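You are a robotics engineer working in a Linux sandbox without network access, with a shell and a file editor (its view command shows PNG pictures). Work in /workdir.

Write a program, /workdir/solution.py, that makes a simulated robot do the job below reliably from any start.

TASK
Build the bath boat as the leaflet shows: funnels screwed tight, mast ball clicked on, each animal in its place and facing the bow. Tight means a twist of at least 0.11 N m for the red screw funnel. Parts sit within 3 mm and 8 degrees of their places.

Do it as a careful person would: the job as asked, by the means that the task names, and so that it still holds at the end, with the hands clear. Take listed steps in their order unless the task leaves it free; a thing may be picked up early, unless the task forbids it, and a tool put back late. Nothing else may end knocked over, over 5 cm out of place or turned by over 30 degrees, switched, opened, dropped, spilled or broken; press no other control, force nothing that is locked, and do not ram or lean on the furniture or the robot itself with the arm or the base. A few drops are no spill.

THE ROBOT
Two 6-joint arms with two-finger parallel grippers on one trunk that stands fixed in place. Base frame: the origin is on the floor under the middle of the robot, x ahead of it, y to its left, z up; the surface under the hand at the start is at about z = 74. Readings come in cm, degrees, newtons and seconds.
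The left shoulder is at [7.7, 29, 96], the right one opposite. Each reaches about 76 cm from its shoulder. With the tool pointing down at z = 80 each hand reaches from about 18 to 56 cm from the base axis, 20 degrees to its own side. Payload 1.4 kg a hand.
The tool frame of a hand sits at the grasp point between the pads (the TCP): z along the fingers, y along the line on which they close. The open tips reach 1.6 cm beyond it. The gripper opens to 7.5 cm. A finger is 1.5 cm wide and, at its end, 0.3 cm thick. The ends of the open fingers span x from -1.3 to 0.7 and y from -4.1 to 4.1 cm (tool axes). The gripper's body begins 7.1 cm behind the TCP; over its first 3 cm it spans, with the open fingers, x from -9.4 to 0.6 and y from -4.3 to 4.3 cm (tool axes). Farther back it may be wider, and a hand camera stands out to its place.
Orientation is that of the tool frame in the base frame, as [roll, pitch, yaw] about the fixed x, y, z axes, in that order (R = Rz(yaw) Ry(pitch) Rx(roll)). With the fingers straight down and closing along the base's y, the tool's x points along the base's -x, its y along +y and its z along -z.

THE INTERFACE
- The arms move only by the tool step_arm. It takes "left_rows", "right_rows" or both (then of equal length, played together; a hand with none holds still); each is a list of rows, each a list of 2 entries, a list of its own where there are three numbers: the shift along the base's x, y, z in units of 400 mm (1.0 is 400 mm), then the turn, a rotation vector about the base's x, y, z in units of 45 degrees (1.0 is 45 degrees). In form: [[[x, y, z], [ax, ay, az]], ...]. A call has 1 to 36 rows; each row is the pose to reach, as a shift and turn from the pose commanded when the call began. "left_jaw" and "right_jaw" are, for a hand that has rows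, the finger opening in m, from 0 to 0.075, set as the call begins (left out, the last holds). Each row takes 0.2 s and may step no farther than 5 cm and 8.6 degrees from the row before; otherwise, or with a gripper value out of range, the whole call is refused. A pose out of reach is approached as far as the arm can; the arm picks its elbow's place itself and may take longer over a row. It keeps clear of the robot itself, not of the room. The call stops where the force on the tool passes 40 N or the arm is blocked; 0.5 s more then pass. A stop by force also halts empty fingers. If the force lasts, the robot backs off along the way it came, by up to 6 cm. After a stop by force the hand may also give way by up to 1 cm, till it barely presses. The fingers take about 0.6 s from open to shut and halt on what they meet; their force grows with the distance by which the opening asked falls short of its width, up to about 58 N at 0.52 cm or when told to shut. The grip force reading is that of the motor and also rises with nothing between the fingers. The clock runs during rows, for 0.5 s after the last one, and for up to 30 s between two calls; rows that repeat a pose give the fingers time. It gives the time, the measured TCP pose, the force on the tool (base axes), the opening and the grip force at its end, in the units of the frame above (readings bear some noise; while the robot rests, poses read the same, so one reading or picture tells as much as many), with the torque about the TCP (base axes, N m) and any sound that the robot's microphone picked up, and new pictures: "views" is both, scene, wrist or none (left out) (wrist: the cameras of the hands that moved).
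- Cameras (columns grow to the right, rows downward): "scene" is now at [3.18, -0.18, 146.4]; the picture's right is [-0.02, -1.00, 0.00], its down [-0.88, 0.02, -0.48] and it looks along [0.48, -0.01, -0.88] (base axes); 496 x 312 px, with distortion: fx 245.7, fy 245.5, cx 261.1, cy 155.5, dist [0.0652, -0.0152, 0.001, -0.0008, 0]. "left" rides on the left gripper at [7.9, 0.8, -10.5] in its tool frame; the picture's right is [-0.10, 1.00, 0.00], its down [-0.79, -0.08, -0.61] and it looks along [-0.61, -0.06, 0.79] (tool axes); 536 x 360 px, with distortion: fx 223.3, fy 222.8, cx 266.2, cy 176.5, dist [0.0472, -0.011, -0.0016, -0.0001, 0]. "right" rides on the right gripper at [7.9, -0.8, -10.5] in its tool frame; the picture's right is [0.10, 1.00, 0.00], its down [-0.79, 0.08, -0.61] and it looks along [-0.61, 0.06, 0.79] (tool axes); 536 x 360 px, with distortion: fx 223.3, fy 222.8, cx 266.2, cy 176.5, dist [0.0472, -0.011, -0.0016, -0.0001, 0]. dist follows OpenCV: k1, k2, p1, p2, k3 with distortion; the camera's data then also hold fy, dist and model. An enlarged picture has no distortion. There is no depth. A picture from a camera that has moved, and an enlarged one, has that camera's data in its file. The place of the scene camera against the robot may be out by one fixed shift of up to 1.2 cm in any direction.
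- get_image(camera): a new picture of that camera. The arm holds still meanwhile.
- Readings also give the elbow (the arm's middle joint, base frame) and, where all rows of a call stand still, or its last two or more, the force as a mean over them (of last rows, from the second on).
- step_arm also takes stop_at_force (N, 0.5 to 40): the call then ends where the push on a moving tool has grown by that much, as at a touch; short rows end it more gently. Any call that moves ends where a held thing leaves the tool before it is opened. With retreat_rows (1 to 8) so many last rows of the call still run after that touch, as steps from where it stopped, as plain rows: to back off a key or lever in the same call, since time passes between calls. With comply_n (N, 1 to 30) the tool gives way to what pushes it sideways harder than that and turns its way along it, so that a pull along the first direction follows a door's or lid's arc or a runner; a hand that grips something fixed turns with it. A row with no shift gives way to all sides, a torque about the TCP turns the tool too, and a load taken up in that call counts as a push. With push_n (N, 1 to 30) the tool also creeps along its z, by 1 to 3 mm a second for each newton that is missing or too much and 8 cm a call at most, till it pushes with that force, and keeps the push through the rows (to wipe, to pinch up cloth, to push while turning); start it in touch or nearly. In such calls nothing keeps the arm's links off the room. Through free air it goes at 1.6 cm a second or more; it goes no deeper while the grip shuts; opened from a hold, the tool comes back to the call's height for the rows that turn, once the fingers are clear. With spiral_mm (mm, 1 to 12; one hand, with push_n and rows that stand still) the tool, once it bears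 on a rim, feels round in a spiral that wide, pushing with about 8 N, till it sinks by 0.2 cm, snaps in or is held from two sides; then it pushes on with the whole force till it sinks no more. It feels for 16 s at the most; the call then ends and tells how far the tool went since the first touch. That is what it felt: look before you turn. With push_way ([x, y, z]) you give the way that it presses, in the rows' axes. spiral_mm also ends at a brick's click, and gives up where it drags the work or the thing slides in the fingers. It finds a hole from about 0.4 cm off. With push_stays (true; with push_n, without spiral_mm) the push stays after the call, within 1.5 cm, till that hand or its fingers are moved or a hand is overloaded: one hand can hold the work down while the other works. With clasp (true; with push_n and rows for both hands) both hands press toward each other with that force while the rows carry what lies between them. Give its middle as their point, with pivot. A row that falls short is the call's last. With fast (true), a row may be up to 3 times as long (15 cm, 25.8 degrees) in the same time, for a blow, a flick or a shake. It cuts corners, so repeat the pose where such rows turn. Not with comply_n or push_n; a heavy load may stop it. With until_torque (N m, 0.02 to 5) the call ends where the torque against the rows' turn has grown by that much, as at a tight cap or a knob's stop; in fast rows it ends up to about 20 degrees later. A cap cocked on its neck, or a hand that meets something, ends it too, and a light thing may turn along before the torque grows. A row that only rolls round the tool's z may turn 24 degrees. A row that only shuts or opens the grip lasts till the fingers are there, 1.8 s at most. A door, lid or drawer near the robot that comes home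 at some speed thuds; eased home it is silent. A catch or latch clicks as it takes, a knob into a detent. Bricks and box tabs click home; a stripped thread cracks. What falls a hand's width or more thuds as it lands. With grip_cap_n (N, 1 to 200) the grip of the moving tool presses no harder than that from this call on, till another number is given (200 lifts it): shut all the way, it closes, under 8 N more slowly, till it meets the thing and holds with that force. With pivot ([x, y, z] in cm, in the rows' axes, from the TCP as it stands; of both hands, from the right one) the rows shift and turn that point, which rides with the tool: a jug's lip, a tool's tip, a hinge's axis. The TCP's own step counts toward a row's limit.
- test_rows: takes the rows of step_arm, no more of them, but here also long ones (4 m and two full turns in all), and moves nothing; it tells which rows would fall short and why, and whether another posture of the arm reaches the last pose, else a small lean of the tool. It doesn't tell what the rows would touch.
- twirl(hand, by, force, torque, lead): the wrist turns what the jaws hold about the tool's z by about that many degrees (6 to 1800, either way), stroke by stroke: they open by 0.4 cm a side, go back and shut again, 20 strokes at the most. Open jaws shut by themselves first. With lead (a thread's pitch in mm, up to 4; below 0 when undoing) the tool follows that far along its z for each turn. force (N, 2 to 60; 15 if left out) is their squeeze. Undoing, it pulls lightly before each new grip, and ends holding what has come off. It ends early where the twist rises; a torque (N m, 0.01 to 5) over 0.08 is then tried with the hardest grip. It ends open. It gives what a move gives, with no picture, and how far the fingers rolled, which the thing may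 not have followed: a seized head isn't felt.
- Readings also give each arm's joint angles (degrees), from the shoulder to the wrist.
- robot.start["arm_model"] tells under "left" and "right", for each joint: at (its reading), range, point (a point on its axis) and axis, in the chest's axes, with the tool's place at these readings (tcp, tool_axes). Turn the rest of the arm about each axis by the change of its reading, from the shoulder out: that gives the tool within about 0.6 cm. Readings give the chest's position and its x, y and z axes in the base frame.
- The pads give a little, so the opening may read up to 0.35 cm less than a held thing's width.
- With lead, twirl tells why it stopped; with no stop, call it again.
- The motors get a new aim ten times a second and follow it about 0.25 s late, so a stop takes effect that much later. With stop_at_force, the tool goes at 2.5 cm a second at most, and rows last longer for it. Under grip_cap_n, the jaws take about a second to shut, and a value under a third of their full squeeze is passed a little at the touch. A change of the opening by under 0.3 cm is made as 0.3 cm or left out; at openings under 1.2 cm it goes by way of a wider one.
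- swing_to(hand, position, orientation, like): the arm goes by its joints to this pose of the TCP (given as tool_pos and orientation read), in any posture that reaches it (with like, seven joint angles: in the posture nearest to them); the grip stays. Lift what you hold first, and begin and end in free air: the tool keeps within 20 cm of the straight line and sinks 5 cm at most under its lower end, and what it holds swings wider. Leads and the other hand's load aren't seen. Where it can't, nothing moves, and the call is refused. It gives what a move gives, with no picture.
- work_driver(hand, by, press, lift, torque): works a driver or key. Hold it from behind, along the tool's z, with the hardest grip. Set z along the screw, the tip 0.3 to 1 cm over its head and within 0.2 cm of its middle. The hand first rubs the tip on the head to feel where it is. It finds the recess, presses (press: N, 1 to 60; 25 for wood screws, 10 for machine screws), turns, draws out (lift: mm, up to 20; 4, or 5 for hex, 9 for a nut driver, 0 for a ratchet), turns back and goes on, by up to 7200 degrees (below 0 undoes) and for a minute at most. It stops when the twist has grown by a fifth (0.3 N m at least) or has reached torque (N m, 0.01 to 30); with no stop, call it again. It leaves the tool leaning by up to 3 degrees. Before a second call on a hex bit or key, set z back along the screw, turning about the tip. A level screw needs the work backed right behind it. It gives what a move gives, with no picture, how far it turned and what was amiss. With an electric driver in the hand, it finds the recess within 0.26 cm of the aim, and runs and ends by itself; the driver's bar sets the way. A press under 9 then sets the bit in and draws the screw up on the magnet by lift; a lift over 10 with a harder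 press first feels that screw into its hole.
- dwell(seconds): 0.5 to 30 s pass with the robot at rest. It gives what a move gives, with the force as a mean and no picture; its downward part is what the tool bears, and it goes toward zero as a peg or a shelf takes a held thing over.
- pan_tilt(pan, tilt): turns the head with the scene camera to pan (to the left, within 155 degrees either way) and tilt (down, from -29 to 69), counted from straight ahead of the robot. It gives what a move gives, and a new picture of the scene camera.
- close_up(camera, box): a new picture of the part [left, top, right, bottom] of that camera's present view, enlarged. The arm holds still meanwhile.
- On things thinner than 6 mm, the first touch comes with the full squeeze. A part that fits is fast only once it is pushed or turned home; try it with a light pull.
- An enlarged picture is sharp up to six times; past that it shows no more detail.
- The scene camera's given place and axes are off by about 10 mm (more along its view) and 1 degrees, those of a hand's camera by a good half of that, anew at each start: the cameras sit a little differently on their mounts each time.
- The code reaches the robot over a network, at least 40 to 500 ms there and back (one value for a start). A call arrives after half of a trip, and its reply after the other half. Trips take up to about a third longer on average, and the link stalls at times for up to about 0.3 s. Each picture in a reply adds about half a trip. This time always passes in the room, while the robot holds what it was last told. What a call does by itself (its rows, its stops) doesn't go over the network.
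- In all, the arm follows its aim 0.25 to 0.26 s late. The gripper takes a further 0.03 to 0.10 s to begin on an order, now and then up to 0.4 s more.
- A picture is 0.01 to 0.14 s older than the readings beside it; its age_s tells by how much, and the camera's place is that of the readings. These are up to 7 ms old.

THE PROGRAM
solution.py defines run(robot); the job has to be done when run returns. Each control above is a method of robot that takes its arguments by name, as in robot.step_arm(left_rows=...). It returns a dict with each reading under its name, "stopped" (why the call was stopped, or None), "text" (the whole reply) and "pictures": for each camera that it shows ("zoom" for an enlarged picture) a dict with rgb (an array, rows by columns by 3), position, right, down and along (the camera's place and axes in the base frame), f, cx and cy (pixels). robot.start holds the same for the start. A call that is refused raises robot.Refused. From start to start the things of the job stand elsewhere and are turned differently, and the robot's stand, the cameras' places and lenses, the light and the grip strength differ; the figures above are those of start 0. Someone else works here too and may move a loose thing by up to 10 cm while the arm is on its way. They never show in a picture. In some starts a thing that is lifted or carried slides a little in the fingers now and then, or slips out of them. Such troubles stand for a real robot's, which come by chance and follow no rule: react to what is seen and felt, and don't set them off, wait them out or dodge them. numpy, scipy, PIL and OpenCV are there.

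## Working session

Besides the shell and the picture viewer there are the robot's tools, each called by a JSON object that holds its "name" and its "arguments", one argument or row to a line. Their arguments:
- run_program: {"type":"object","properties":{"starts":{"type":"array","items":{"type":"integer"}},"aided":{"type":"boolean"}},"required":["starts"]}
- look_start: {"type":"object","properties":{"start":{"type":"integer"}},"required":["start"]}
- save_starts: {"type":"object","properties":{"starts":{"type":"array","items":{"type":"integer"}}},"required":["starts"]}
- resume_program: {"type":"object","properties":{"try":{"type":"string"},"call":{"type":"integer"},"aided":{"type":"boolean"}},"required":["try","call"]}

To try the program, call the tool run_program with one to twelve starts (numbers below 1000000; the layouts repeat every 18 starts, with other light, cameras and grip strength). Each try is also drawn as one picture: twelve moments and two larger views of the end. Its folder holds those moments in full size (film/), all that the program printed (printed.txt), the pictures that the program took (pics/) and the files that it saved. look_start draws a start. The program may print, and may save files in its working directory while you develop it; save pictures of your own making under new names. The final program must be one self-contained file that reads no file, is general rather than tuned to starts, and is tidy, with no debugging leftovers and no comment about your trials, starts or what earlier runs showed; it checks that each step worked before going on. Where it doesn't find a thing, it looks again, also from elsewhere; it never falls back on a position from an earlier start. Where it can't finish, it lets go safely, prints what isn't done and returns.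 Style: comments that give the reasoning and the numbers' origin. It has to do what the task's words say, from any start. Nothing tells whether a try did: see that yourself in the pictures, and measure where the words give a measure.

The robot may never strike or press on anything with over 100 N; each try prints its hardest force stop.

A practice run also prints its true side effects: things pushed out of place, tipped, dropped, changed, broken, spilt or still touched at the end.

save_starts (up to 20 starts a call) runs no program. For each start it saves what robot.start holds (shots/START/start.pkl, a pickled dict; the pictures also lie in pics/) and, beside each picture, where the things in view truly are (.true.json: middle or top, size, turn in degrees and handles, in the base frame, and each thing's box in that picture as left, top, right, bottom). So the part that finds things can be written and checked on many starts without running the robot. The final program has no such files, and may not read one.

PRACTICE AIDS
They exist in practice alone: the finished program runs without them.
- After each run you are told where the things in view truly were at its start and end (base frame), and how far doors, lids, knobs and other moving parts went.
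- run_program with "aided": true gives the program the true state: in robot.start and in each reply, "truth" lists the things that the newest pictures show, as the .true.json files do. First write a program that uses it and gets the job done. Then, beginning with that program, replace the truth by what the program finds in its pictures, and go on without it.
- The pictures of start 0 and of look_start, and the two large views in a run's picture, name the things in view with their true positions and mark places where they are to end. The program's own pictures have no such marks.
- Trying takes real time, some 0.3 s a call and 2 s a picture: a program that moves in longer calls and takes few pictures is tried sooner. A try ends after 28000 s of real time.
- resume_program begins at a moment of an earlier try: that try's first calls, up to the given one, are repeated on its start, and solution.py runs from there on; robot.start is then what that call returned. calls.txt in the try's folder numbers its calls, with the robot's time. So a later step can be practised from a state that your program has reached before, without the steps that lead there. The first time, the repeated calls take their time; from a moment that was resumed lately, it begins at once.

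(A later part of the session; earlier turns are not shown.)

```bash
cd /workdir; cat src/10_geom.py src/20_mesh.py src/25_shapes.py src/30_linkage.py src/35_parts.py
```

```text
import itertools
import math

import cv2
import numpy as np

cv2.setNumThreads(1)

TABLE = 74.0   # height of the table top in the base frame (cm)


# --------------------------------------------------------------------------
# Poses: 4 x 4 matrices in cm. Angles given as numbers are degrees.
# --------------------------------------------------------------------------

def rotation(vector):
    return cv2.Rodrigues(np.asarray(vector, float))[0]


def rotation_vector(R):
    v = 0.5 * np.array([R[2, 1] - R[1, 2], R[0, 2] - R[2, 0], R[1, 0] - R[0, 1]])
    sine, cosine = math.sqrt(v @ v), 0.5 * (R[0, 0] + R[1, 1] + R[2, 2] - 1)
    if cosine < -0.99:
        return cv2.Rodrigues(np.ascontiguousarray(R))[0].ravel()
    return v * (math.atan2(sine, cosine) / sine if sine > 1e-9 else 1.0)


def about(axis, degrees):
    return rotation(np.eye(3)['xyz'.index(axis)] * math.radians(degrees))


def pose(p=(0, 0, 0), R=None):
    T = np.eye(4)
    T[:3, 3] = p
    if R is not None:
        T[:3, :3] = R
    return T


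def upright(x, y, z, yaw=0.0):
    return pose((x, y, z), about('z', yaw))


def inverse(T):
    return pose(-T[:3, :3].T @ T[:3, 3], T[:3, :3].T)


def apply(T, points):
    return np.asarray(points, float) @ T[:3, :3].T + T[:3, 3]


def shifted(T, d):
    return pose(T[:3, 3] + d, T[:3, :3])


def raised(T, dz):
    return shifted(T, (0, 0, dz))


def difference(A, B):
    """Shift (cm) and turn (rad) that take pose B to pose A, in their common axes."""
    return np.concatenate([A[:3, 3] - B[:3, 3], rotation_vector(A[:3, :3] @ B[:3, :3].T)])


def nudged(T, d):
    return pose(T[:3, 3] + d[:3], rotation(d[3:]) @ T[:3, :3])


def between(A, B, share):
    return nudged(A, difference(B, A) * share)


def yaw_of(T):
    return math.degrees(math.atan2(T[1, 0], T[0, 0]))


def lean_of(T):
    return math.degrees(math.acos(min(1.0, max(-1.0, T[2, 2]))))


def wrapped(degrees, period=360.0):
    return (degrees + period / 2) % period - period / 2


def length(v):
    return float(np.linalg.norm(v))


def unit(v):
    return v / np.maximum(np.linalg.norm(v, axis=-1, keepdims=True), 1e-12)


def hand_pose(p, yaw=0.0, tilt=0.0):
    """Fingers down, closing level. At yaw 0 the camera is on the robot's side; a positive
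    tilt swings the fingertips away from the camera, which adds reach."""
    return pose(p, about('z', yaw) @ about('y', -tilt) @ np.diag([-1.0, 1.0, -1.0]))


# --------------------------------------------------------------------------
# Shapes: meshes whose outlines and creases are compared with the pictures
# --------------------------------------------------------------------------

# Colours as they look once the table has been made neutral grey (RGB).
PAINTS = {
    'table': (100, 100, 100), 'blue': (34, 66, 112), 'cream': (166, 153, 128),
    'white': (168, 164, 156), 'steel': (140, 140, 138), 'black': (42, 41, 41),
    'red': (124, 38, 33), 'green': (42, 100, 54), 'yellow': (160, 128, 36),
    'orange': (150, 76, 33), 'tan': (136, 100, 62), 'brown': (84, 52, 31),
    'navy': (32, 44, 60), 'shade': (90, 82, 65), 'stripes': (160, 104, 98), 'any': (55, 55, 55)}
PAINT = {name: n for n, name in enumerate(PAINTS)}


def circle(r, x=0.0, y=0.0, n=32):
    a = np.arange(n) * 2 * np.pi / n
    return np.column_stack([x + r * np.cos(a), y + r * np.sin(a)])


def rectangle(dx, dy, x=0.0, y=0.0, radius=0.0):
    signs = [(1, 1), (-1, 1), (-1, -1), (1, -1)]
    if not radius:
        return np.array(signs) * (dx / 2, dy / 2) + (x, y)
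    arcs = [circle(radius, sx * (dx / 2 - radius), sy * (dy / 2 - radius), 20)[np.arange(5 * k, 5 * k + 6) % 20]
            for k, (sx, sy) in enumerate(signs)]
    return np.vstack(arcs) + (x, y)


def level(outline, z):
    return np.column_stack([outline, np.full(len(outline), z)])


class Shape:
    """Faces hide things; edges are what is looked for. Each edge knows the face to its left
    and to its right as seen from outside."""

    def __init__(self):
        self.vertices = np.zeros((0, 3))
        self.triangles = np.zeros((0, 3), int)
        self.face_paint = np.zeros(0, int)
        self.edges = np.zeros((0, 2), int)
        self.normals = np.zeros((0, 2, 3))
        self.paints = np.zeros((0, 2), int)
        self.sharp = np.zeros(0, bool)

    def _add(self, vertices, triangles, face_paint, edges, normals, paints, sharp):
        n = len(self.vertices)
        self.vertices = np.vstack([self.vertices, vertices])
        self.triangles = np.vstack([self.triangles, triangles + n])
        self.face_paint = np.concatenate([self.face_paint, face_paint])
        self.edges = np.vstack([self.edges, edges + n])
        self.normals = np.vstack([self.normals, normals])
        self.paints = np.vstack([self.paints, paints])
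        self.sharp = np.concatenate([self.sharp, sharp])
        return self

    def loft(self, rings, paint, T=None, creases=True):
        """A skin over rings (anticlockwise seen from above, from the bottom up), closed at
        both ends. paint is one name, or one for each band between two rings."""
        rings = np.array(rings, float)
        bands = [paint] * (len(rings) - 1) if isinstance(paint, str) else list(paint)
        bands = np.array([PAINT[name] for name in [bands[0]] + bands + [bands[-1]]])
        ends = [np.broadcast_to(ring.mean(0), (1,) + ring.shape) for ring in (rings[0], rings[-1])]
        V = np.concatenate([ends[0], rings, ends[1]])
        if T is not None:
            V = apply(T, V)
        m, n = V.shape[:2]
        at = np.arange(m * n).reshape(m, n)
        after, W = np.roll(at, -1, 1), np.roll(V, -1, 1)
        area = np.cross(W[1:] - V[:-1], V[1:] - W[:-1])
        N, colour = unit(area), np.repeat(bands[:, None], n, 1)
        triangles = np.concatenate([np.stack([at[:-1], after[:-1], after[1:]], -1)[1:],
                                    np.stack([at[:-1], after[1:], at[1:]], -1)[:-1]]).reshape(-1, 3)
        face_paint = np.concatenate([colour[1:], colour[:-1]]).ravel()
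        edges = np.concatenate([np.stack([at[1:-1], after[1:-1]], -1),
                                np.stack([at[1:-2], at[2:-1]], -1)]).reshape(-1, 2)
        normals = np.concatenate([np.stack([N[1:], N[:-1]], 2),
                                  np.stack([np.roll(N, 1, 1), N], 2)[1:-1]]).reshape(-1, 2, 3)
        paints = np.concatenate([np.stack([colour[1:], colour[:-1]], -1),
                                 np.stack([colour, colour], -1)[1:-1]]).reshape(-1, 2)
        bend = np.sum(normals[:, 0] * normals[:, 1], 1)
        sharp = (creases & (bend < 0.6)) | (paints[:, 0] != paints[:, 1])
        return self._add(V.reshape(-1, 3), triangles, face_paint, edges, normals, paints, sharp)

    def lathe(self, profile, paint, T=None, n=32, creases=True):
        """A body of revolution from (radius, height) pairs."""
        return self.loft([level(circle(max(r, 1e-3), n=n), z) for r, z in profile], paint, T, creases)

    def ring(self, profile, paint, T=None, creases=True):
        """A body of revolution with a hole: the profile is a closed loop."""
        first, n = len(self.triangles), 32
        self.lathe(list(profile) + [profile[0]], paint, T, n, creases)
        lids = first + len(profile) * n + np.arange(2 * n)
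        self.triangles, self.face_paint = np.delete(self.triangles, lids, 0), np.delete(self.face_paint, lids)
        return self

    def prism(self, outline, bottom, top, paint, T=None):
        return self.loft([level(outline, bottom), level(outline, top)], paint, T)

    def ball(self, centre, r, paint, n=12):
        a = np.linspace(0, np.pi, n // 2 + 2)
        return self.lathe(np.column_stack([r * np.sin(a), -r * np.cos(a)]), paint, pose(centre), n, False)

    def mark(self, outline, z, inside, outside, T=None):
        """A closed line on a flat face: the rim of a hole or of a painted patch."""
        T = np.eye(4) if T is None else T
        n = len(outline)
        edges = np.column_stack([np.arange(n), np.roll(np.arange(n), -1)])
        return self._add(apply(T, level(outline, z)), np.zeros((0, 3), int), np.zeros(0, int), edges,
                         np.tile(T[:3, 2], (n, 2, 1)), np.tile([PAINT[inside], PAINT[outside]], (n, 1)),
                         np.ones(n, bool))


# --------------------------------------------------------------------------
# The parts' shapes (cm), measured in close-up pictures. Each stands on z = 0;
# on the boat x points to the bow and y to port.
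# --------------------------------------------------------------------------

POSTS = (-10.2, -4.8)                                   # x of the hull's two posts
SOCKETS = {'fox': (0.1, 2.8), 'lion': (0.1, -2.8), 'giraffe': (9.7, 0.0)}
FUR = {'fox': 'orange', 'lion': 'tan', 'giraffe': 'yellow'}   # also the colour of its socket
MAST_X = 4.8
DECK_TOP, SOCKET_DEPTH, PEG = 1.42, 0.9, 0.88            # PEG: height of a body's square neck peg
FORWARD = about('y', 90)      # takes a shape's axis to x
SIDEWAYS = about('x', 90)     # takes a shape's y to z


def boat_outline(port_side):
    half = np.array(port_side, float)
    return np.vstack([half * (1, -1), half[-2::-1]])


GUNWALE = boat_outline([(-14, 6), (2.93, 6), (7.49, 5.19), (11.28, 3.20), (14, 0)])


def hull_shape():
    keel = boat_outline([(-14, 5.04), (1.79, 5.04), (5.80, 4.07), (8.67, 2.33), (11.05, 0)])
    wall = boat_outline([(1, -1), (-0.1, -1), (-0.3, -1), (-0.7, -0.8), (-1.4, 0)]) * 0.45
    s = Shape().loft([level(keel, 0), level(GUNWALE, 4.5), level(GUNWALE + wall, 4.5), level(keel + wall, 0.40)],
                     'blue')
    s.sharp[3 * len(keel):4 * len(keel)] = False
    for x in POSTS:
        s.lathe([(0.49, 0.2), (0.49, 11.97), (0.29, 12.30)], 'blue', pose((x, 0, 0)), 24)
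    for y in (2.7, -3.9):
        for side, end in ((-1, -18.5), (1, -14)):
            cheek = [(end, 2.78), (-16.8 + side * 0.45, 2.78), (-16.8 + side * 0.45, 4.08),
                     (-16.8 + side * 0.73, 4.5), (end, 4.5)]
            s.prism(np.array(cheek[::-side]), y, y + 1.2, 'blue', pose(R=SIDEWAYS))
        s.prism(rectangle(4.5, 1.13, -16.25, 2.215), y, y + 1.2, 'blue', pose(R=SIDEWAYS))
    middle, long, wide, rib, stub, top = 1.50, 5.20, 2.40, 0.30, 1.38, 1.20   # the ballast's cradle
    for sx in (1, -1):
        s.prism(rectangle(rib, wide + 2 * rib, middle + sx * (long + rib) / 2), 0.4, top, 'blue')
        for sy in (1, -1):
            s.prism(rectangle(stub, rib, middle + sx * (long - stub) / 2, sy * (wide + rib) / 2), 0.4, top, 'blue')
    return s


def deck_shape():
    top = DECK_TOP
    s = Shape().prism(GUNWALE, 0, top, 'cream').mark(circle(1.46, MAST_X), top, 'shade', 'cream')
    for side in (1, -1):
        s.prism(rectangle(15.95, 0.46, -5.50, side * 5.61), top, 2.8, 'white')
    for x in POSTS:
        s.mark(circle(0.57, x), top, 'shade', 'cream')
    frame, socket = 3.07, 1.90
    for animal, place in SOCKETS.items():
        s.mark(rectangle(frame, frame, *place), top, FUR[animal], 'cream')
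        s.mark(rectangle(socket, socket, *place), top, 'shade', FUR[animal])
    return s


def cabin_shape():
    long, wide = 8.77, 5.17
    s = Shape().prism(rectangle(long, wide, radius=0.54), 0, 4, 'white')
    for x in (-2.7, 2.7):
        s.mark(circle(0.57, x), 4, 'shade', 'white')
    for yaw in (0, 90, 180, 270):
        T = upright(0, 0, 2.33, yaw) @ pose(R=FORWARD)
        wall = (wide if yaw % 180 else long) / 2
        for y in np.array([-1, 0, 1] if yaw % 180 else [0]) * 2.60:
            s.mark(circle(0.86, 0, y, 24), wall + 0.04, 'yellow', 'white', T)
            s.mark(circle(0.58, 0, y, 24), wall + 0.08, 'navy', 'yellow', T)
    return s


def roof_shape():
    s = Shape().prism(rectangle(9.6, 5.8, radius=0.86), 0, 1, 'green')
    for x in (-2.7, 2.7):
        s.mark(circle(0.57, x), 1, 'green', 'green')
    return s


def ballast_shape():
    long, wide, high, bevel = 4.97, 2.17, 1.60, 0.10
    side, lid = rectangle(long, wide, radius=0.18), rectangle(long - 2 * bevel, wide - 2 * bevel, radius=0.1)
    return Shape().loft([level(lid, 0), level(side, bevel), level(side, high - bevel), level(lid, high)], 'steel')


def wheel_shape():
    """It rests on two of its six paddles, with the axle along y."""
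    T = pose((0, 0, 2.11), SIDEWAYS)
    axle, reach, rim, inner = 0.39, 2.38, 2.01, 1.59
    s = Shape().lathe([(axle - 0.1, -4.3), (axle, -4.2), (axle, 4.2), (axle - 0.1, 4.3)], 'white', T, 20)
    s.prism(circle(0.91, n=12), -2.5, 2.5, 'red', T)
    for k in range(6):
        s.prism(rectangle(reach - 0.4, 0.24, reach / 2 + 0.2), -2.5, 2.5, 'red', T @ upright(0, 0, 0, 60 * k))
    for z in (-2.5, 2.3):
        s.ring([(inner, z), (rim, z), (rim, z + 0.2), (inner, z + 0.2)], 'red', T)
    return s


def funnel_shape():
    foot, cap, band = 1.20, 1.23, 2.57
    return Shape().lathe([(foot, 0), (foot, band), (cap, band + 0.001), (cap, 3.6), (0.9, 3.6)],
                         ['red', 'black', 'black', 'black'])


def ball_shape():
    radius, middle = 1.07, 0.89
    a = np.linspace(math.acos(middle / radius), np.pi, 14)
    return Shape().lathe(np.column_stack([radius * np.sin(a), middle - radius * np.cos(a)]), 'red', creases=False)


def mast_shape():
    foot, step, shaft, shoulder, top = 1.40, 1.44, 0.49, 8.38, 0.32
    return Shape().lathe([(foot, 0), (foot, step), (shaft, step), (shaft, shoulder), (top, shoulder),
                          (top, 12.40), (0.16, 12.7)], 'brown')


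def buoy_shape():
    a = np.arange(16) * np.pi / 8
    return Shape().ring(list(np.column_stack([1.25 + 0.63 * np.sin(a), 0.59 * (1 - np.cos(a))])), 'stripes',
                        creases=False)


def pennant_shape():
    flange, step, tube, bore = 1.10, 0.48, 0.75, 0.37
    s = Shape().lathe([(flange, 0), (flange, step), (tube, step), (tube, 3), (bore, 3), (bore, 1)], 'yellow')
    return s.prism(np.array([(-3.78, 2.08), (-0.6, 0.75), (-0.6, 3.00)]), -0.1, 0.1, 'yellow', pose(R=SIDEWAYS))


def body_shape(animal):
    profile = [(1.17, 0.90), (1.40, 1.28), (1.40, 2.81), (1.11, 3.32), (0.90, 3.70)]
    if animal == 'giraffe':
        profile.append((0.75, profile[-1][1] + 2.2))
    plinth, peg, tip, neck = 1.79, 0.81, 0.72, profile[-1][1]
    s = Shape().prism(rectangle(plinth, plinth), 0, profile[0][1], FUR[animal])
    s.lathe(profile, FUR[animal], creases=False)
    return s.loft([level(rectangle(peg, peg), neck), level(rectangle(peg, peg), neck + 0.80),
                   level(rectangle(tip, tip), neck + PEG)], FUR[animal])


def head_shape(animal):
    fur = FUR[animal]
    s = Shape().lathe([(0.96, 0), (1.27, 0.33), (1.37, 0.60), (1.40, 1.19), (1.29, 1.85), (0.97, 2.28),
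                       (0.60, 2.55), (0, 2.70)], fur, creases=False)
    tip, snout, nose = {'fox': (0.25, 2.25, 2.41), 'giraffe': (0.50, 2.20, 2.18), 'lion': (0.50, 1.68, 1.68)}[animal]
    s.lathe([(0.68, 1.15), (tip, snout)], 'white', pose((0, 0, 0.98), FORWARD), 20, False)
    s.ball((nose, 0, 1.07), 0.20, 'black')
    for side in (1, -1):
        s.ball((1.1, side * 0.6, 1.8), 0.15, 'black')
        if animal == 'fox':
            s.loft([level(circle(0.47, 0, side * 0.75, 12), 2.03), level(circle(0.05, 0, side * 0.75, 12), 3.36)],
                   fur, creases=False)
        if animal == 'giraffe':
            s.ball((0, side * 1.12, 2.30), 0.34, fur).ball((0, side * 0.42, 3.25), 0.24, 'brown')
            s.prism(circle(0.13, 0, side * 0.42, 10), 2.5, 3.2, fur)
        if animal == 'lion':
            s.ball((0.32, side * 0.66, 2.38), 0.36, fur)
    if animal == 'lion':
        mane = circle(1, n=24) * np.tile([1.77, 1.62], 12)[:, None]
        s.prism(mane, -0.30, 0.30, 'brown', pose((-0.34, 0, 1.75), FORWARD))
    return s


# A finger in the tool's axes, from its root to its tip: z, x of its back and of its front
# (camera) edge, y of its inner and of its outer face.
FINGER = np.array([(-6.45, -7.0, 0.65, 0.41, 2.30), (-3.95, -5.45, 0.62, 0.25, 1.86),
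                   (-2.45, -4.05, 0.60, 0.15, 1.25), (-1.25, -2.95, 0.58, 0.08, 0.77),
                   (0.37, -1.55, 0.57, 0.00, 0.49), (1.45, -0.31, 0.54, 0.01, 0.31),
                   (1.60, -0.27, 0.50, 0.06, 0.16)])


def finger_shape(side):
    rings = [level((np.array([(front, inner), (front, outer), (back, min(outer, inner + 0.15)), (back, inner)])
                    * (1, side))[::side], z) for z, back, front, inner, outer in FINGER]
    s = Shape().loft(rings, ['any'] + ['black'] * (len(rings) - 2))
    s.sharp[:] = False
    return s


def hand_shape():
    """The gripper's body, wrist and camera stalk, only as something that hides other things."""
    s = Shape().prism(rectangle(10.6, 10, -4.1), -11, -6.6, 'any').prism(circle(3.6, -4.4, n=10), -27, -11, 'any')
    return s.prism(circle(0.8, n=6), 0, 6.5, 'any', pose((-1.5, 0, -13.2), about('y', 78)))
# --------------------------------------------------------------------------
# Arm kinematics
# --------------------------------------------------------------------------

def turns(axis, angles):
    """Rotation matrices about one coordinate axis for an array of angles (rad)."""
    c, s = np.cos(angles), np.sin(angles)
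    R = np.zeros(np.shape(angles) + (3, 3))
    i, j = (axis + 1) % 3, (axis + 2) % 3
    R[..., axis, axis], R[..., i, i], R[..., j, j], R[..., i, j], R[..., j, i] = 1, c, c, -s, s
    return R


class Linkage:
    """Closed-form kinematics, for whole arrays of poses. The joints (rad) are: azimuth, three
    pitches (0 is straight on), the wrist's sideways bend and its roll."""

    # The model's ranges with a margin for the joints' sag; the elbow stays off its stretch.
    LOW = np.radians([-135, -60, 10, -70, -80, -114])
    HIGH = np.radians([135, 112, 150, 98, 80, 114])

    def __init__(self, model, chest):
        base, shoulder, _, elbow, wrist, bend, roll = np.array(model['point']) + chest
        roll_axis = unit(np.array(model['axis'][6]))
        centre = roll + roll_axis * ((bend - roll) @ roll_axis)
        self.base = np.array([base[0], base[1], shoulder[2]])
        self.offset = length(shoulder - self.base)
        self.links = np.array([length(elbow - shoulder), length(wrist - elbow), length(centre - wrist)])
        self.tcp = np.array(model['tool_axes']) @ (np.array(model['tcp']) + chest - centre)

    def joints(self, q):
        """Places of the shoulder, the elbow, the wrist's pitch joint and the wrist's centre."""
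        pitch = np.cumsum(q[..., 1:4], -1)
        zero = np.zeros(q.shape[:-1] + (1,))
        out = self.offset + np.concatenate([zero, np.cumsum(self.links * np.sin(pitch), -1)], -1)
        up = np.concatenate([zero, np.cumsum(self.links * np.cos(pitch), -1)], -1)
        return self.base + np.stack([out * np.cos(q[..., :1]), out * np.sin(q[..., :1]), up], -1)

    def forward(self, q):
        R = turns(2, q[..., 0]) @ turns(1, q[..., 1:4].sum(-1)) @ turns(0, q[..., 4]) @ turns(2, q[..., 5])
        T = np.zeros(q.shape[:-1] + (4, 4))
        T[..., :3, :3], T[..., :3, 3], T[..., 3, 3] = R, self.joints(q)[..., 3, :] + R @ self.tcp, 1
        return T

    def backward(self, T):
        """Elbow-up joints; beyond the reach the elbow comes out straight, which is out of range."""
        centre = T[..., :3, 3] - T[..., :3, :3] @ self.tcp - self.base
        azimuth = np.arctan2(centre[..., 1], centre[..., 0])
        M = turns(2, -azimuth) @ T[..., :3, :3]
        pitch = np.arctan2(M[..., 0, 2], M[..., 2, 2]) % (2 * np.pi)
        upper, fore, short = self.links
        out = np.hypot(centre[..., 0], centre[..., 1]) - self.offset - short * np.sin(pitch)
        up = centre[..., 2] - short * np.cos(pitch)
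        elbow = np.arccos(np.clip((out ** 2 + up ** 2 - upper ** 2 - fore ** 2) / (2 * upper * fore), -1, 1))
        shoulder = np.arctan2(out, up) - np.arctan2(fore * np.sin(elbow), upper + fore * np.cos(elbow))
        return np.stack([azimuth, shoulder, elbow, pitch - shoulder - elbow,
                         -np.arcsin(np.clip(M[..., 1, 2], -1, 1)), np.arctan2(M[..., 1, 0], M[..., 1, 1])], -1)

    def margin(self, q):
        """Degrees to the nearest joint limit; below zero the posture can't be taken."""
        return np.degrees(np.minimum(q - self.LOW, self.HIGH - q).min(-1))

    def axes(self, q):
        """A point on each joint's axis, and its direction."""
        shoulder, elbow, wrist, centre = self.joints(q)
        plane = turns(2, q[0])
        across = plane[:, 1]
        pitched = plane @ turns(1, q[1:4].sum())
        return (np.array([self.base, shoulder, elbow, wrist, centre, centre]),
                np.array([(0, 0, 1), across, across, across, pitched[:, 0], (pitched @ turns(0, q[4]))[:, 2]]))

    def jacobian(self, q, point=None):
        """Shift of a point that rides with the hand (the TCP if none is given), and turn."""
        point = self.forward(q)[:3, 3] if point is None else point
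        places, ways = self.axes(q)
        return np.vstack([np.cross(ways, point - places).T, ways.T])

    def gravity(self, q):
        """Torque of the arm's own weight on each joint (N m), from rough masses: it only
        gives the form of the sag, whose size is measured."""
        places, ways = self.axes(q)
        masses = [(1.3, (places[1] + places[2]) / 2), (0.9, (places[2] + places[3]) / 2), (0.45, places[3]),
                  (0.4, places[4]), (0.9, places[5] + 5 * ways[5])]
        torque = np.zeros(6)
        for last, (mass, at) in enumerate(masses, 2):
            lever = at - places[:last]
            torque[:last] += 0.0981 * mass * (lever[:, 0] * ways[:last, 1] - lever[:, 1] * ways[:last, 0])
        return torque

# --------------------------------------------------------------------------
# What the planner knows of each kind of part
# --------------------------------------------------------------------------

TILTS = (-30, -22, -12, 0, 10, 20, 30, 38, 45, 50, 54, 58, 62)
ROUND = 15   # a round part is tried in steps of this many degrees


def grips(at, width, yaws, depths, cost=0.0, leans=(0,), askew=0, tilts=TILTS):
    """Rows of (the hand's pose in the part's axes before it shuts, and after, width, cost). The
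    point at lies between the pads, depth (cm) from the fingertips; deeper and more upright grips
    hold better. At yaw 0 the fingers close along the part's y; a lean turns the hand about the
    part's x. A part with flat sides may be taken askew by some degrees: it squares up."""
    rows = []
    for yaw, tilt, depth, lean, skew in itertools.product(yaws, tilts, depths, leans, {0, askew, -askew}):
        hand = pose(R=about('x', lean)) @ hand_pose((0, 0, 0), yaw, tilt) @ pose((0.1, 0, depth - 1.6))
        slant = math.radians(abs(skew))
        rows.append((upright(*at, skew) @ hand, pose(at) @ hand, width / math.cos(slant) + 1.5 * math.tan(slant),
                     cost + (tilt / 30) ** 2 + (lean / 25) ** 2 + 0.6 * (max(depths) - depth) + 8 * slant))
    return rows


def cylinder(radius, bottom, top, x=0.0, y=0.0):
    return x, y, bottom, top, radius, radius, radius


class Kind:
    """blocks: upright boxes (x, y, bottom, top, half length, half width, corner radius) that
    enclose the part. symmetry: the smallest turn about z that leaves it as it is."""

    def __init__(self, shape, blocks, symmetry, holds, squeeze=25):
        self.squeeze = squeeze
        self.shape, self.blocks, self.symmetry = shape, np.array(blocks, np.float32), symmetry
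        self.approaches, self.grips, self.widths, self.costs = [np.array(column) for column in zip(*holds)]
        self.turns = np.array([upright(0, 0, 0, yaw) for yaw in range(0, 360, symmetry)])
        low, high = shape.vertices.min(0), shape.vertices.max(0)
        self.middle, self.height = (low + high) / 2, high[2]
        self.radius = np.linalg.norm(shape.vertices - self.middle, axis=1).max()
        # What a first search goes by: its colours, the height of its bulk and its half width.
        self.paints = [paint for paint in np.unique(shape.face_paint) if paint != PAINT['black']
                       and (paint != PAINT['white'] or np.all(shape.face_paint == paint))]
        self.grey = all(length(PAINT_FEATURES[paint, 1:]) < 0.1 for paint in self.paints)
        self.bulk = 0.7 if self.height > 4 * (high - low)[1] else min(self.height / 2, 2.5)
        self.girth = (high - low)[:2].min() / 2
        # Points along its edges stand for it where distances are checked.
        points = np.linspace(*shape.vertices[shape.edges.T], 13).reshape(-1, 3)
        cells = np.round(points / (0.7 + self.radius / 12)).astype(int)
        self.points = points[np.unique(cells, axis=0, return_index=True)[1]]


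def all_kinds():
    around = range(0, 360, 15)
    kinds = {
        'hull': Kind(hull_shape(),
                     [(-3, 0, 0, 0.4, 11, 5, 0), (-13.8, 0, 0, 4.5, 0.25, 6, 0), (10.3, 0, 0, 4.5, 3.5, 3.9, 3.2)]
                     + [cylinder(0.5, 0, 12.3, x) for x in POSTS]
                     + [block for y in (1, -1) for block in
                        [(-5.5, 5.5 * y, 0, 4.5, 8.5, 0.55, 0), (5.2, 5 * y, 0, 4.5, 2.4, 0.8, 0),
                         (-16.25, 3.3 * y, 1.6, 4.5, 2.25, 0.6, 0)]], 360,
                     grips((POSTS[1], 0, 9), 1.0, around, (1.8,))
                     + grips((POSTS[0], 0, 9), 1.0, (75, 90, 105, 255, 270, 285), (1.8,), 3)
                     + grips((12.3, 0, 3.9), 3.2, (0, 180), (0.6,), 8), 200),
        'deck': Kind(deck_shape(),
                     [(-5.5, 0, 0, 1.46, 8.5, 6, 0), (4, 0, 0, 1.46, 8, 5.7, 4.5), (11, 0, 0, 1.46, 3, 2.6, 2.4)]
                     + [(-5.5, 5.6 * y, 1.46, 2.8, 8, 0.23, 0) for y in (1, -1)], 360,
                     # The fingertips go into the two side sockets, near its centre of gravity.
                     grips((0.1, 0, DECK_TOP - 0.28), 3.7, (0, 180), (0.4,), tilts=(-12, 0, 10, 20)), 200),
        'wheel': Kind(wheel_shape(),
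                      [(0, 0, 0, 4.2, 1.3, 2.5, 0), (0, 0, 1.9, 2.3, 2.4, 2.5, 0), (0, 0, 1.7, 2.5, 0.4, 4.3, 0)], 180,
                      grips((0, 0, 3.7), 5, (0,), (0.7,), askew=20) + grips((0, 0, 2.1), 4.8, (90,), (0.6,), 3)),
        'ballast': Kind(ballast_shape(), [(0, 0, 0, 1.6, 2.5, 1.1, 0)], 180,
                        grips((0, 0, 1.1), 2.2, (0,), (0.6,), askew=25) + grips((0, 0, 1.3), 5, (90,), (0.4,), 1)),
        'cabin': Kind(cabin_shape(), [(0, 0, 0, 4, 4.4, 2.6, 0.5)], 180,
                      grips((0, 0, 2.6), 5.2, (0,), (0.8, 1.4), askew=22)),
        'roof': Kind(roof_shape(), [(0, 0, 0, 1, 4.8, 2.9, 0.8)], 180,
                     grips((0, 0, 0.6), 5.8, (0,), (0.3, 0.45), askew=16)),
        'funnel': Kind(funnel_shape(), [cylinder(1.2, 0, 3.6)], ROUND, grips((0, 0, 2.2), 2.4, (0,), (0.8, 1.4))),
        'mast': Kind(mast_shape(), [cylinder(1.4, 0, 1.5), cylinder(0.5, 0, 8.4), cylinder(0.33, 0, 12.7)], ROUND,
                     grips((0, 0, 7.4), 1.0, (0,), (1.2,))),
        'buoy': Kind(buoy_shape(), [cylinder(1.88, 0, 1.2)], ROUND, grips((0, 0, 0.6), 3.75, (0,), (0.3, 0.45))),
        'pennant': Kind(pennant_shape(), [cylinder(1.1, 0, 0.5), cylinder(0.75, 0, 3), (-2.2, 0, 1.2, 3, 1.6, 0.1, 0)],
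                        360, grips((0, 0, 2.1), 1.5, [y for y in around if abs(wrapped(y, 180)) <= 30], (0.7, 1.3))),
        'ball': Kind(ball_shape(), [cylinder(1.07, 0, 1.95)], ROUND, grips((0, 0, 0.9), 2.15, (0,), (0.45, 0.65)))}
    for animal in SOCKETS:
        neck = 5.9 if animal == 'giraffe' else 3.7
        kinds[animal + ' body'] = Kind(
            body_shape(animal), [cylinder(1.4, 0, 3.2), cylinder(0.9, 0, neck), cylinder(0.5, 0, neck + 1)], 90,
            grips((0, 0, 2.3), 2.8, range(0, 90, 15), (0.5, 0.8))
            + grips((0, 0, neck + 0.55), 0.85, (0,), (0.3,), 2, askew=30))
        # The fingers keep off the muzzle; the lion is held by the rim of its mane.
        if animal == 'lion':
            holds = grips((-0.3, 0, 1.7), 3.45, (-15, 0, 15, 165, 180, 195), (0.6, 0.9), 0, (-24, -12, 0, 12, 24))
        else:
            holds = grips((0, 0, 1.3), 2.8, [y for y in around if abs(wrapped(y, 180)) <= 45], (0.6, 0.9))
        kinds[animal + ' head'] = Kind(
            head_shape(animal), [cylinder(1.4, 0, 2.6), (1.6, 0, 0.3, 1.7, 0.8, 0.55, 0), (-0.2, 0, 2, 3.5, 0.5, 1.1, 0)],
            360, holds + grips((0.3, 0, 1.3), 3.7, around, (0.6,), 6))
    return kinds
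```

```bash
cd /workdir; cat src/42_eyes.py src/45_arm.py
```

```text
class Eye:
    """One of the three cameras; frame is where it truly is."""

    def __init__(self, robot, name, frame, data):
        self.robot, self.name, self.frame = robot, name, frame
        self.balance = colour_balance(data['rgb'])
        self.lens = Picture(data, frame, self.balance)
        self.k1, self.k2 = data['dist'][:2] if data.get('dist') is not None else (0, 0)

    def whole(self):
        return Picture(self.robot.get_image(camera=self.name)['pictures'][self.name], self.frame, self.balance)

    def zoom(self, points, margin=0.5):
        """An enlarged picture of the points and of margin (cm) around them."""
        lens = self.lens
        X = apply(inverse(self.frame.T), points)
        ideal = np.clip(lens.pixels(X) - lens.centre, -1.5 * lens.f, 1.5 * lens.f)
        r2 = np.sum(ideal ** 2, 1, keepdims=True) / lens.f ** 2
        pixels = np.clip(lens.centre + ideal * (1 + self.k1 * r2 + self.k2 * r2 ** 2), 0, lens.size)
        pad = margin * lens.f / max(np.median(X[:, 2]), 5)
        low, high = pixels.min(0) - pad, pixels.max(0) + pad
        size = lens.size * np.clip(((high - low) / lens.size).max(), 1 / 6, 1)   # sharp up to six times
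        corner = np.clip((low + high - size) / 2, 0, lens.size - size)
        box = [round(float(v), 1) for v in (*corner, *(corner + size))]
        return Picture(self.robot.close_up(camera=self.name, box=box)['pictures']['zoom'], self.frame, self.balance)


class Part(Frame):
    """A part of the boat. known: its place has been seen. done: it sits on the boat."""

    def __init__(self, name, kind):
        super().__init__(np.eye(4), shape=kind.shape)
        self.name, self.kind, self.known, self.done = name, kind, False, False
        self.home = None   # its seat on its support
        self.share = 0.0   # how well the head last saw its colours where it stands

    def attach(self, parent):
        self.local, self.parent = self.T if parent is None else inverse(parent.T) @ self.T, parent

    def points(self):
        return apply(self.T, self.kind.points)


def on_table(shift, turn):
    """The doubt of something that stands flat on the table."""
    return spread((shift, shift, 0.01), (0.05, 0.05, turn))


def colour_share(picture, thing, others):
    """How much of what should be seen of the thing has its colours and stands out from the ground."""
    outline = picture.project(apply(thing.T, thing.shape.vertices))
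    axes = np.linspace(np.maximum(outline.min(0) - 4, 0), np.minimum(outline.max(0) + 4, picture.size - 1), 28).T
    grid = np.stack(np.meshgrid(*axes), -1).reshape(-1, 2)
    index, depth, paint, owner = cast(picture, [thing] + [other for other in others if other is not thing], grid)
    paints = nearest_paint(len(grid), index, depth, np.where(owner == 0, paint, PAINT['any']))
    ground = paints == PAINT['table']
    seen = ~ground & (paints != PAINT['any'])
    if seen.sum() < 8:
        return 0.0
    features = colour_features(picture.colours(grid[None])[0])
    match = paint_match(features[seen], paints[seen])
    if ground.sum() > 8:
        match *= np.clip(np.linalg.norm(features[seen] - np.median(features[ground], 0), axis=1) / 0.15, 0, 1)
    return float(match.mean())


def recognise(picture, part, others, radius, turn=180, camera_doubts=None):
    """Seeks a part that stands on the table, within radius (cm) and turn (degrees) of where it
    is thought to be. Leaves it at the best place and gives that place's merit, 0 to 1."""
    kind = part.kind
    step = 5 if kind.radius > 10 else 10 if kind.radius > 2.7 else 20
    half = min(turn, kind.symmetry / 2)
    yaws = [0] if kind.symmetry == ROUND else np.arange(-half, half + 1, step)
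    best = (0.0, {part: part.local})
    tried = []
    for score, T in seek(picture, part, others, radius, yaws, max(0.12, kind.radius / 35)):
        if len(tried) == 3 or tried and score < 0.75 * tried[0][0]:
            break
        if all(abs(wrapped(yaw_of(T) - yaw, kind.symmetry)) > 2 * step for _, yaw in tried):
            tried.append((score, yaw_of(T)))
            part.local, reach = T, max(0.25, kind.radius / 18)
            doubts = {part: on_table(1, 0.01 if kind.symmetry == ROUND else 10), **(camera_doubts or {})}
            fit = Fit(doubts, [([picture], [part], others)], (reach, reach / 2.5), 90)
            support, count = fit.support(part)
            merit = support * min(1, count / 30) * math.sqrt(colour_share(picture, part, others))
            best = max(best, (merit, {frame: frame.local for frame in doubts}), key=lambda entry: entry[0])
            fit.undo()
    for frame, local in best[1].items():
        frame.local = local
    return best[0]


class Plan:
    """The table from straight above, put together from pictures; rows run along x."""

    CELL, NEAR, FAR, SIDE = 0.25, 16, 88, 64

    def __init__(self, pictures):
        self.picture = pictures[0]
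        x, y = np.meshgrid(np.arange(self.NEAR, self.FAR, self.CELL), np.arange(-self.SIDE, self.SIDE, self.CELL),
                           indexing='ij')
        self.points = np.stack([x, y, np.full(x.shape, TABLE + 1)], -1)
        self.rgb, self.seen = np.zeros(x.shape + (3,), np.float32), np.zeros(x.shape, bool)
        for picture in pictures:
            pixels = picture.project(self.points)
            inside = ((pixels > 1) & (pixels < picture.size - 2)).all(-1)
            self.rgb[inside] = picture.colours(pixels)[inside]
            self.seen |= inside
        self.table = np.median(self.rgb[self.seen], 0)
        self.features = colour_features(self.rgb)
        change = self.features - colour_features(self.table)
        self.lightness, self.chroma = change[..., 0], np.hypot(change[..., 1], change[..., 2])

    def disc(self, radius):
        return cv2.getStructuringElement(cv2.MORPH_ELLIPSE, (2 * int(radius / self.CELL) + 1,) * 2)

    def cover(self, things):
        """The cells that these things hide, or that no picture shows."""
        mask = np.zeros(self.seen.shape, np.uint8)
        for thing in things:
            pixels = self.picture.project(apply(thing.T, thing.shape.vertices))
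            cells = (self.picture.on_plane(pixels, TABLE + 1)[:, 1::-1] - (-self.SIDE, self.NEAR)) / self.CELL
            cv2.fillConvexPoly(mask, cv2.convexHull(np.clip(cells, -5000, 5000).astype(np.int32)), 1)
        return (cv2.dilate(mask, self.disc(0.5)) > 0) | ~self.seen

    def closed(self, mask, radius):
        return cv2.morphologyEx(mask.astype(np.uint8), cv2.MORPH_CLOSE, self.disc(radius))

    def foreign(self, things):
        """Cells that are plainly not table; darker ones may be shadows."""
        return self.closed(((self.lightness > 0.13) | (self.chroma > 0.08)) & ~self.cover(things), 1)

    def beyond(self, things):
        """The leaflet and the floor: foreign patches far wider than any loose part."""
        return cv2.morphologyEx(self.foreign(things), cv2.MORPH_OPEN, self.disc(7))

    def patches(self, mask, least):
        """Middles and inner radii of the patches whose inner radius is at least that (cm)."""
        depth = cv2.GaussianBlur(cv2.distanceTransform(mask, cv2.DIST_L2, 5) * self.CELL, (0, 0), 4 * least)
        peaks = np.argwhere((depth > least) & (depth == cv2.dilate(depth, self.disc(1))))
        found = []
        for cell in sorted(map(tuple, peaks), key=lambda cell: -depth[cell]):
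            if all(length(self.points[cell] - point) > 1.3 * size + 1 for point, size in found):
                found.append((self.points[cell], depth[cell]))
        return found

    def spots(self, things, kinds):
        """For each patch that none of the things explains, the kinds whose size and colours it has."""
        free = ~self.cover(things)
        coloured = (self.chroma > 0.11) & free
        if min(kind.radius for kind in kinds) > 10:
            searches = [(self.closed(coloured, 1.3), 2.5, kinds)]
        else:
            free &= self.beyond(things) == 0
            plain = np.where(free & ~coloured, self.lightness, 0)
            ground = cv2.medianBlur((plain * 200 + 128).clip(0, 255).astype(np.uint8), 55) / 200 - 0.64
            pale = free & ~coloured & (plain > ground + 0.075) & (ground < 0.08)
            searches = [(self.closed(coloured & free, 0.8), 0.33, [kind for kind in kinds if not kind.grey]),
                        (self.closed(pale, 0.8), 0.5, [kind for kind in kinds if kind.grey])]
        for mask, least, sought in searches:
            for spot, size in self.patches(mask, least):
                near = self.features[np.linalg.norm(self.points - spot, axis=-1) < max(size, 0.8)]
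                yield spot, [kind for kind in sought if 0.3 * kind.girth < size < 1.6 * kind.girth + 0.4 and np.mean(
                    np.max([paint_match(near, paint) for paint in kind.paints], 0) > 0.4) > 0.3]

    def walls(self, things):
        """The leaflet as a row of upright blocks, 30 cm high; floor beside the table is none."""
        mask = self.foreign(things) & cv2.dilate(self.beyond(things), self.disc(5))
        blocks = []
        for first in range(0, mask.shape[1], 12):
            rows = np.flatnonzero(mask[:, first:first + 12].sum(1) > 3)
            if len(rows) and self.points[rows[0], first, 0] > 45:
                x, y = self.points[rows[0], first, :2]
                blocks.append((x + 10, y + 1.5, 1, 0, TABLE + 30, 10.5, 1.5, 0))
        return np.array(blocks, np.float32).reshape(-1, 8)


def survey(eye, parts, scenery):
    """Finds the parts whose places aren't known, the two large ones first. Gives the plan."""
    plan = Plan([eye.zoom([(x, y, TABLE) for x in (Plan.NEAR, Plan.FAR) for y in (-2 * side, side * Plan.SIDE)])
                 for side in (1, -1)])
    for large in (True, False):
        wanted = [part for part in parts if not part.known and (part.kind.radius > 10) == large]
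        others = scenery + [part for part in parts if part.known]
        candidates = []
        sample = {part.kind: part for part in wanted}
        for spot, kinds in plan.spots(others, list(sample)) if wanted else []:
            picture = eye.zoom([spot], 22 if large else 11) if kinds else None
            for kind in kinds:
                part = sample[kind]
                at = picture.on_plane(picture.project(spot), TABLE + kind.bulk)
                part.parent, part.local = None, upright(at[0], at[1], TABLE)
                merit = recognise(picture, part, others, 1.5 + kind.radius / 3)
                candidates.append((merit, part.name, part.local, colour_share(picture, part, others)))
        taken = []
        for merit, name, T, share in sorted(candidates, key=lambda candidate: -candidate[0]):
            part = next((part for part in wanted if part.name == name and not part.known), None)
            if part and merit > 0.4 and all(length(T[:3, 3] - other.T[:3, 3]) > other.kind.girth + 1 for other in taken):
                part.local, part.known, part.share = T, True, share
                taken.append(part)
        trace('survey', candidates, parts, plan)
    return plan
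# --------------------------------------------------------------------------
# One arm: where its hand truly is, and how to move it against its friction
# --------------------------------------------------------------------------

class Trouble(Exception):
    """A move didn't go as planned; the step it belongs to looks again and starts over."""


class Stopped(Trouble):
    """The robot ended a call early."""


class Arm:
    # A sliding joint trails its command by this much (measured in slow back-and-forth moves).
    BAND = np.radians([0.3, 0.58, 0.4, 0.48, 0.53, 0.45])
    # Ways to back up with shoulder, elbow and wrist so that each turns far enough to slide.
    BACKINGS = np.radians(list(itertools.product(np.arange(-3, -0.9, 0.1), np.arange(-3, -0.5, 0.15),
                                                 np.arange(0.8, 5, 0.15))))
    # The joints' stiffness in N m per rad, from how far they give under a push.
    STIFFNESS = np.array([80.0, 80, 80, 10, 10, 10])
    USUAL_GRAVITY = np.array([0, 8, 5.5, 0.2, 0, 0])
    # What calibration finds: six joint offsets, the sag of shoulder and elbow per N m, and the
    # shift (cm) and tilt of the arm's foot. Their usual values, and how far they may be off.
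    USUAL_ERRORS = np.radians([0] * 6 + [0.05, 0.05] + [0] * 5)
    ERROR_SPREAD = np.concatenate([np.radians([0.5, 0.5, 0.5, 3, 3, 3, 0.03, 0.04]), (1.2, 0.5, 0.4), (0.01, 0.01)])

    def __init__(self, robot, side):
        start = robot.start
        self.robot, self.side, self.sign = robot, side, 1 if side == 'left' else -1
        self.linkage = Linkage(start['arm_model'][side], np.array(start['chest position']))
        self.errors = self.USUAL_ERRORS.copy()
        self.drift = np.zeros(6)      # what the last look added to the hand's pose, good nearby
        self.drift_at = np.zeros(3)
        self.bias = np.zeros(6)       # added to commands: shift in base axes, turn in tool axes
        self.free_bias = np.zeros(6)  # the same without a load
        self.hand = Frame(np.eye(4), shape=hand_shape())
        self.fingers = [Frame(np.eye(4), self.hand, shape=finger_shape(s)) for s in (1, -1)]
        self.forearm = Frame(np.eye(4), shape=Shape().prism(circle(4.5, n=8), -3, 28, 'any'))
        self.held = self.load_doubt = self.load_support = self.load_width = self.taken_at = None
        self.take_readings(start)
        self.aim, self.target = self.linkage.forward(self.q), self.q.copy()
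        self.nominal_mount = inverse(self.aim) @ camera_pose(start['pictures'][side])
        self.camera = Frame(self.nominal_mount, self.hand)

    # ---- the hand's true pose ----

    def error_terms(self, q):
        """How the offsets and the sag tell on the six joints."""
        load = self.linkage.gravity(q) - self.USUAL_GRAVITY
        return np.column_stack([np.eye(6), np.diag(load)[:, 1:3]])

    def footing(self):
        base = self.linkage.base
        return pose(base + self.errors[8:11], rotation((*self.errors[11:], 0))) @ pose(-base)

    def modelled(self, q):
        return self.footing() @ self.linkage.forward(q + self.error_terms(q) @ self.errors[:8])

    def jacobian(self, q, point=None):
        """The linkage's, for the true arm and a true point."""
        return self.linkage.jacobian(q + self.errors[:6], point if point is None else point - self.errors[8:11])

    def error_jacobian(self, q, point):
        """How each calibrated error moves a point that rides with the hand."""
        tilts = np.vstack([np.cross(np.eye(3)[:2], point - self.linkage.base).T, np.eye(3)[:, :2]])
        return np.column_stack([self.jacobian(q, point) @ self.error_terms(q), np.eye(6)[:, :3], tilts])

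    def posture(self, T):
        """Joint readings at which the hand truly is at T."""
        near = length(T[:3, 3] - self.drift_at) < 14
        q = self.linkage.backward(inverse(self.footing()) @ (nudged(T, -self.drift) if near else T))
        return q - self.error_terms(q) @ self.errors[:8]

    def postures(self, poses):
        """The same for many poses, without the small terms."""
        return self.linkage.backward(inverse(self.footing()) @ poses) - self.errors[:6]

    def take_readings(self, reply):
        roll, pitch, yaw = reply[self.side + '_orientation']
        self.q = self.linkage.backward(
            pose(reply[self.side + '_tool_pos'], about('z', yaw) @ about('y', pitch) @ about('x', roll)))
        self.opening = reply[self.side + '_grip_width']
        self.twist = reply[self.side + '_wrist_torque'][2]
        self.force = np.array(reply[self.side + '_force'])
        self.update_frames()

    def update_frames(self):
        T = self.modelled(self.q)
        if length(T[:3, 3] - self.drift_at) > 14:
            self.drift = np.zeros(6)
        self.hand.local = nudged(T, self.drift)
        for finger, side in zip(self.fingers, (1, -1)):
            finger.local = pose((0, side * self.opening / 2, 0))
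        _, elbow, wrist, _ = self.linkage.joints(self.q)
        self.forearm.local = pose(elbow, turns(2, self.q[0]) @ turns(1, self.q[1] + self.q[2]))

    def keep_drift(self):
        """Remember where a fit has put the hand."""
        self.drift = difference(self.hand.local, self.modelled(self.q))
        self.drift_at = self.hand.local[:3, 3].copy()

    # ---- motion ----

    def send(self, commands, **options):
        """Play joint commands, one a row."""
        poses = [self.aim]
        for T in self.linkage.forward(np.array(commands)):
            T = pose(T[:3, 3] + self.bias[:3], T[:3, :3] @ rotation(self.bias[3:]))
            last, d = poses[-1], difference(T, poses[-1])
            n = int(max(length(d[:3]) / 4.8, math.degrees(length(d[3:])) / 8.3)) + 1   # a row's limits
            poses += [between(last, T, (k + 1) / n) for k in range(n)]
        poses = poses[1:]
        while poses:
            moves = [difference(T, self.aim) for T in poses[:36]]
            moves = list(itertools.takewhile(lambda d: length(d[3:]) < 2.8, moves))
            rows = [[list(d[:3] / 40), list(np.degrees(d[3:]) / 45)] for d in moves]
            reply = self.robot.step_arm(**{self.side + '_rows': rows}, **options)
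            self.aim, poses = poses[len(rows) - 1], poses[len(rows):]
            self.take_readings(reply)
            if reply['stopped'] or any('out of reach' in key for key in reply):
                self.resume_from_readings()
                raise Stopped(f"the {self.side} arm stopped short ({reply['stopped'] or 'out of reach'})")
        return reply

    def resume_from_readings(self):
        """After a stop the robot's own aim is about where the arm stands."""
        self.aim = self.linkage.forward(self.q)
        self.settle()

    def bearing(self, force):
        """What the joints' commands need on top for the TCP to bear straight down with that
        force (N). Simply aiming below the work would also push it sideways."""
        return -force / 100 * self.jacobian(self.q)[2] / self.STIFFNESS

    def follow(self, postures, force=0.0, **options):
        """Go through postures, each joint led by its friction band while it has to move."""
        postures = np.array(postures)
        steps = np.diff(np.vstack([self.target, postures]), axis=0)
        moving = np.abs(steps).sum(0) > math.radians(0.2)
        reply = self.send(postures + np.sign(steps) * moving * self.BAND + self.bearing(force), **options)
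        self.target = postures[-1]
        return reply

    def travel(self, corners, pace=3.0, **options):
        """Go by the joints through these postures, easing in and out, at pace cm a row at most."""
        corners = np.array([self.target] + list(corners))
        places = self.linkage.forward(corners)[:, :3, 3]
        spans = np.maximum(np.linalg.norm(np.diff(places, axis=0), axis=1) / pace,
                           np.degrees(np.abs(np.diff(corners, axis=0))).max(1) / (2 * pace)) + 1e-6
        marks = np.concatenate([[0], np.cumsum(spans)])
        t = np.arange(1, int(marks[-1]) + 5)
        speed = np.minimum(1, np.minimum(t, t[::-1]) / 4)
        at = np.cumsum(speed) / speed.sum() * marks[-1]
        self.follow(np.column_stack([np.interp(at, marks, column) for column in corners.T]), **options)

    def slide(self, T, pace=0.6, **options):
        """A straight line to the true pose T, at pace cm a row."""
        A, B = self.linkage.forward(self.target), self.linkage.forward(self.posture(T))
        d = difference(B, A)
        n = int(max(length(d[:3]), math.degrees(length(d[3:])) / 4) / pace) + 2
        self.follow([self.linkage.backward(between(A, B, (k + 1) / n)) for k in range(n)], **options)

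    def stroke(self, T, rise=1.2, free=True, tip=None):
        """Arrive exactly. From rest the joints break loose by half a degree at a time, but a
        short brisk stroke in which every joint slides ends within about 0.4 mm each time. So
        the hand backs up by rise and comes down again, while azimuth and wrist move against
        each other so that the tip keeps to its line. In free air the miss is learnt."""
        q = self.posture(T)
        J = turns(2, -q[0]) @ self.jacobian(q, tip)[:3]   # outward, sideways and upward
        out, _, up = J[:, 1:4] @ self.BACKINGS.T
        back = np.radians([0.45, 0, 0, 0, 0, 1])
        back[1:4] = self.BACKINGS[np.argmin((out / 0.05) ** 2 + ((up - rise) / 0.15) ** 2
                                            + (self.BACKINGS.sum(1) / 0.03) ** 2)]
        back[4] = np.clip(-(J[1] @ back) / J[1, 4], -0.03, 0.03)
        lead = np.sign(back) * self.BAND
        top = q + back
        self.send([(self.target + top) / 2 + lead, top + lead, top + lead]
                  + [q + back * share - lead for share in (0.8, 0.6, 0.4, 0.2, 0)])
        self.target = q
        miss = difference(self.linkage.forward(q), self.linkage.forward(self.q))
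        trace('stroke', self, miss, np.degrees(self.q - q).round(1), np.degrees(back).round(1))
        if free:
            gain = np.where(np.abs(miss) > [0.15] * 3 + [0.01] * 3, 0.9, 0.5)
            miss = np.clip(miss * gain, -1.5, 1.5)
            self.bias += np.concatenate([miss[:3], miss[3:] @ self.hand.T[:3, :3]])
        return length(miss[:3])

    def bear(self, forces):
        """Bears down where the hand stands, with one force a row."""
        return self.send([self.target + self.bearing(force) for force in forces])

    def settle(self):
        """Take the place where the arm stands as its target, so that it no longer presses."""
        self.target = self.q.copy()

    def set_jaws(self, opening, rows=4, **options):
        """Open or shut (cm) without moving; the joints' commands go to the middle of their bands."""
        options[self.side + '_jaw'] = float(np.clip(opening, 0, 7.5)) / 100
        return self.send([self.target] * rows, **options)
```

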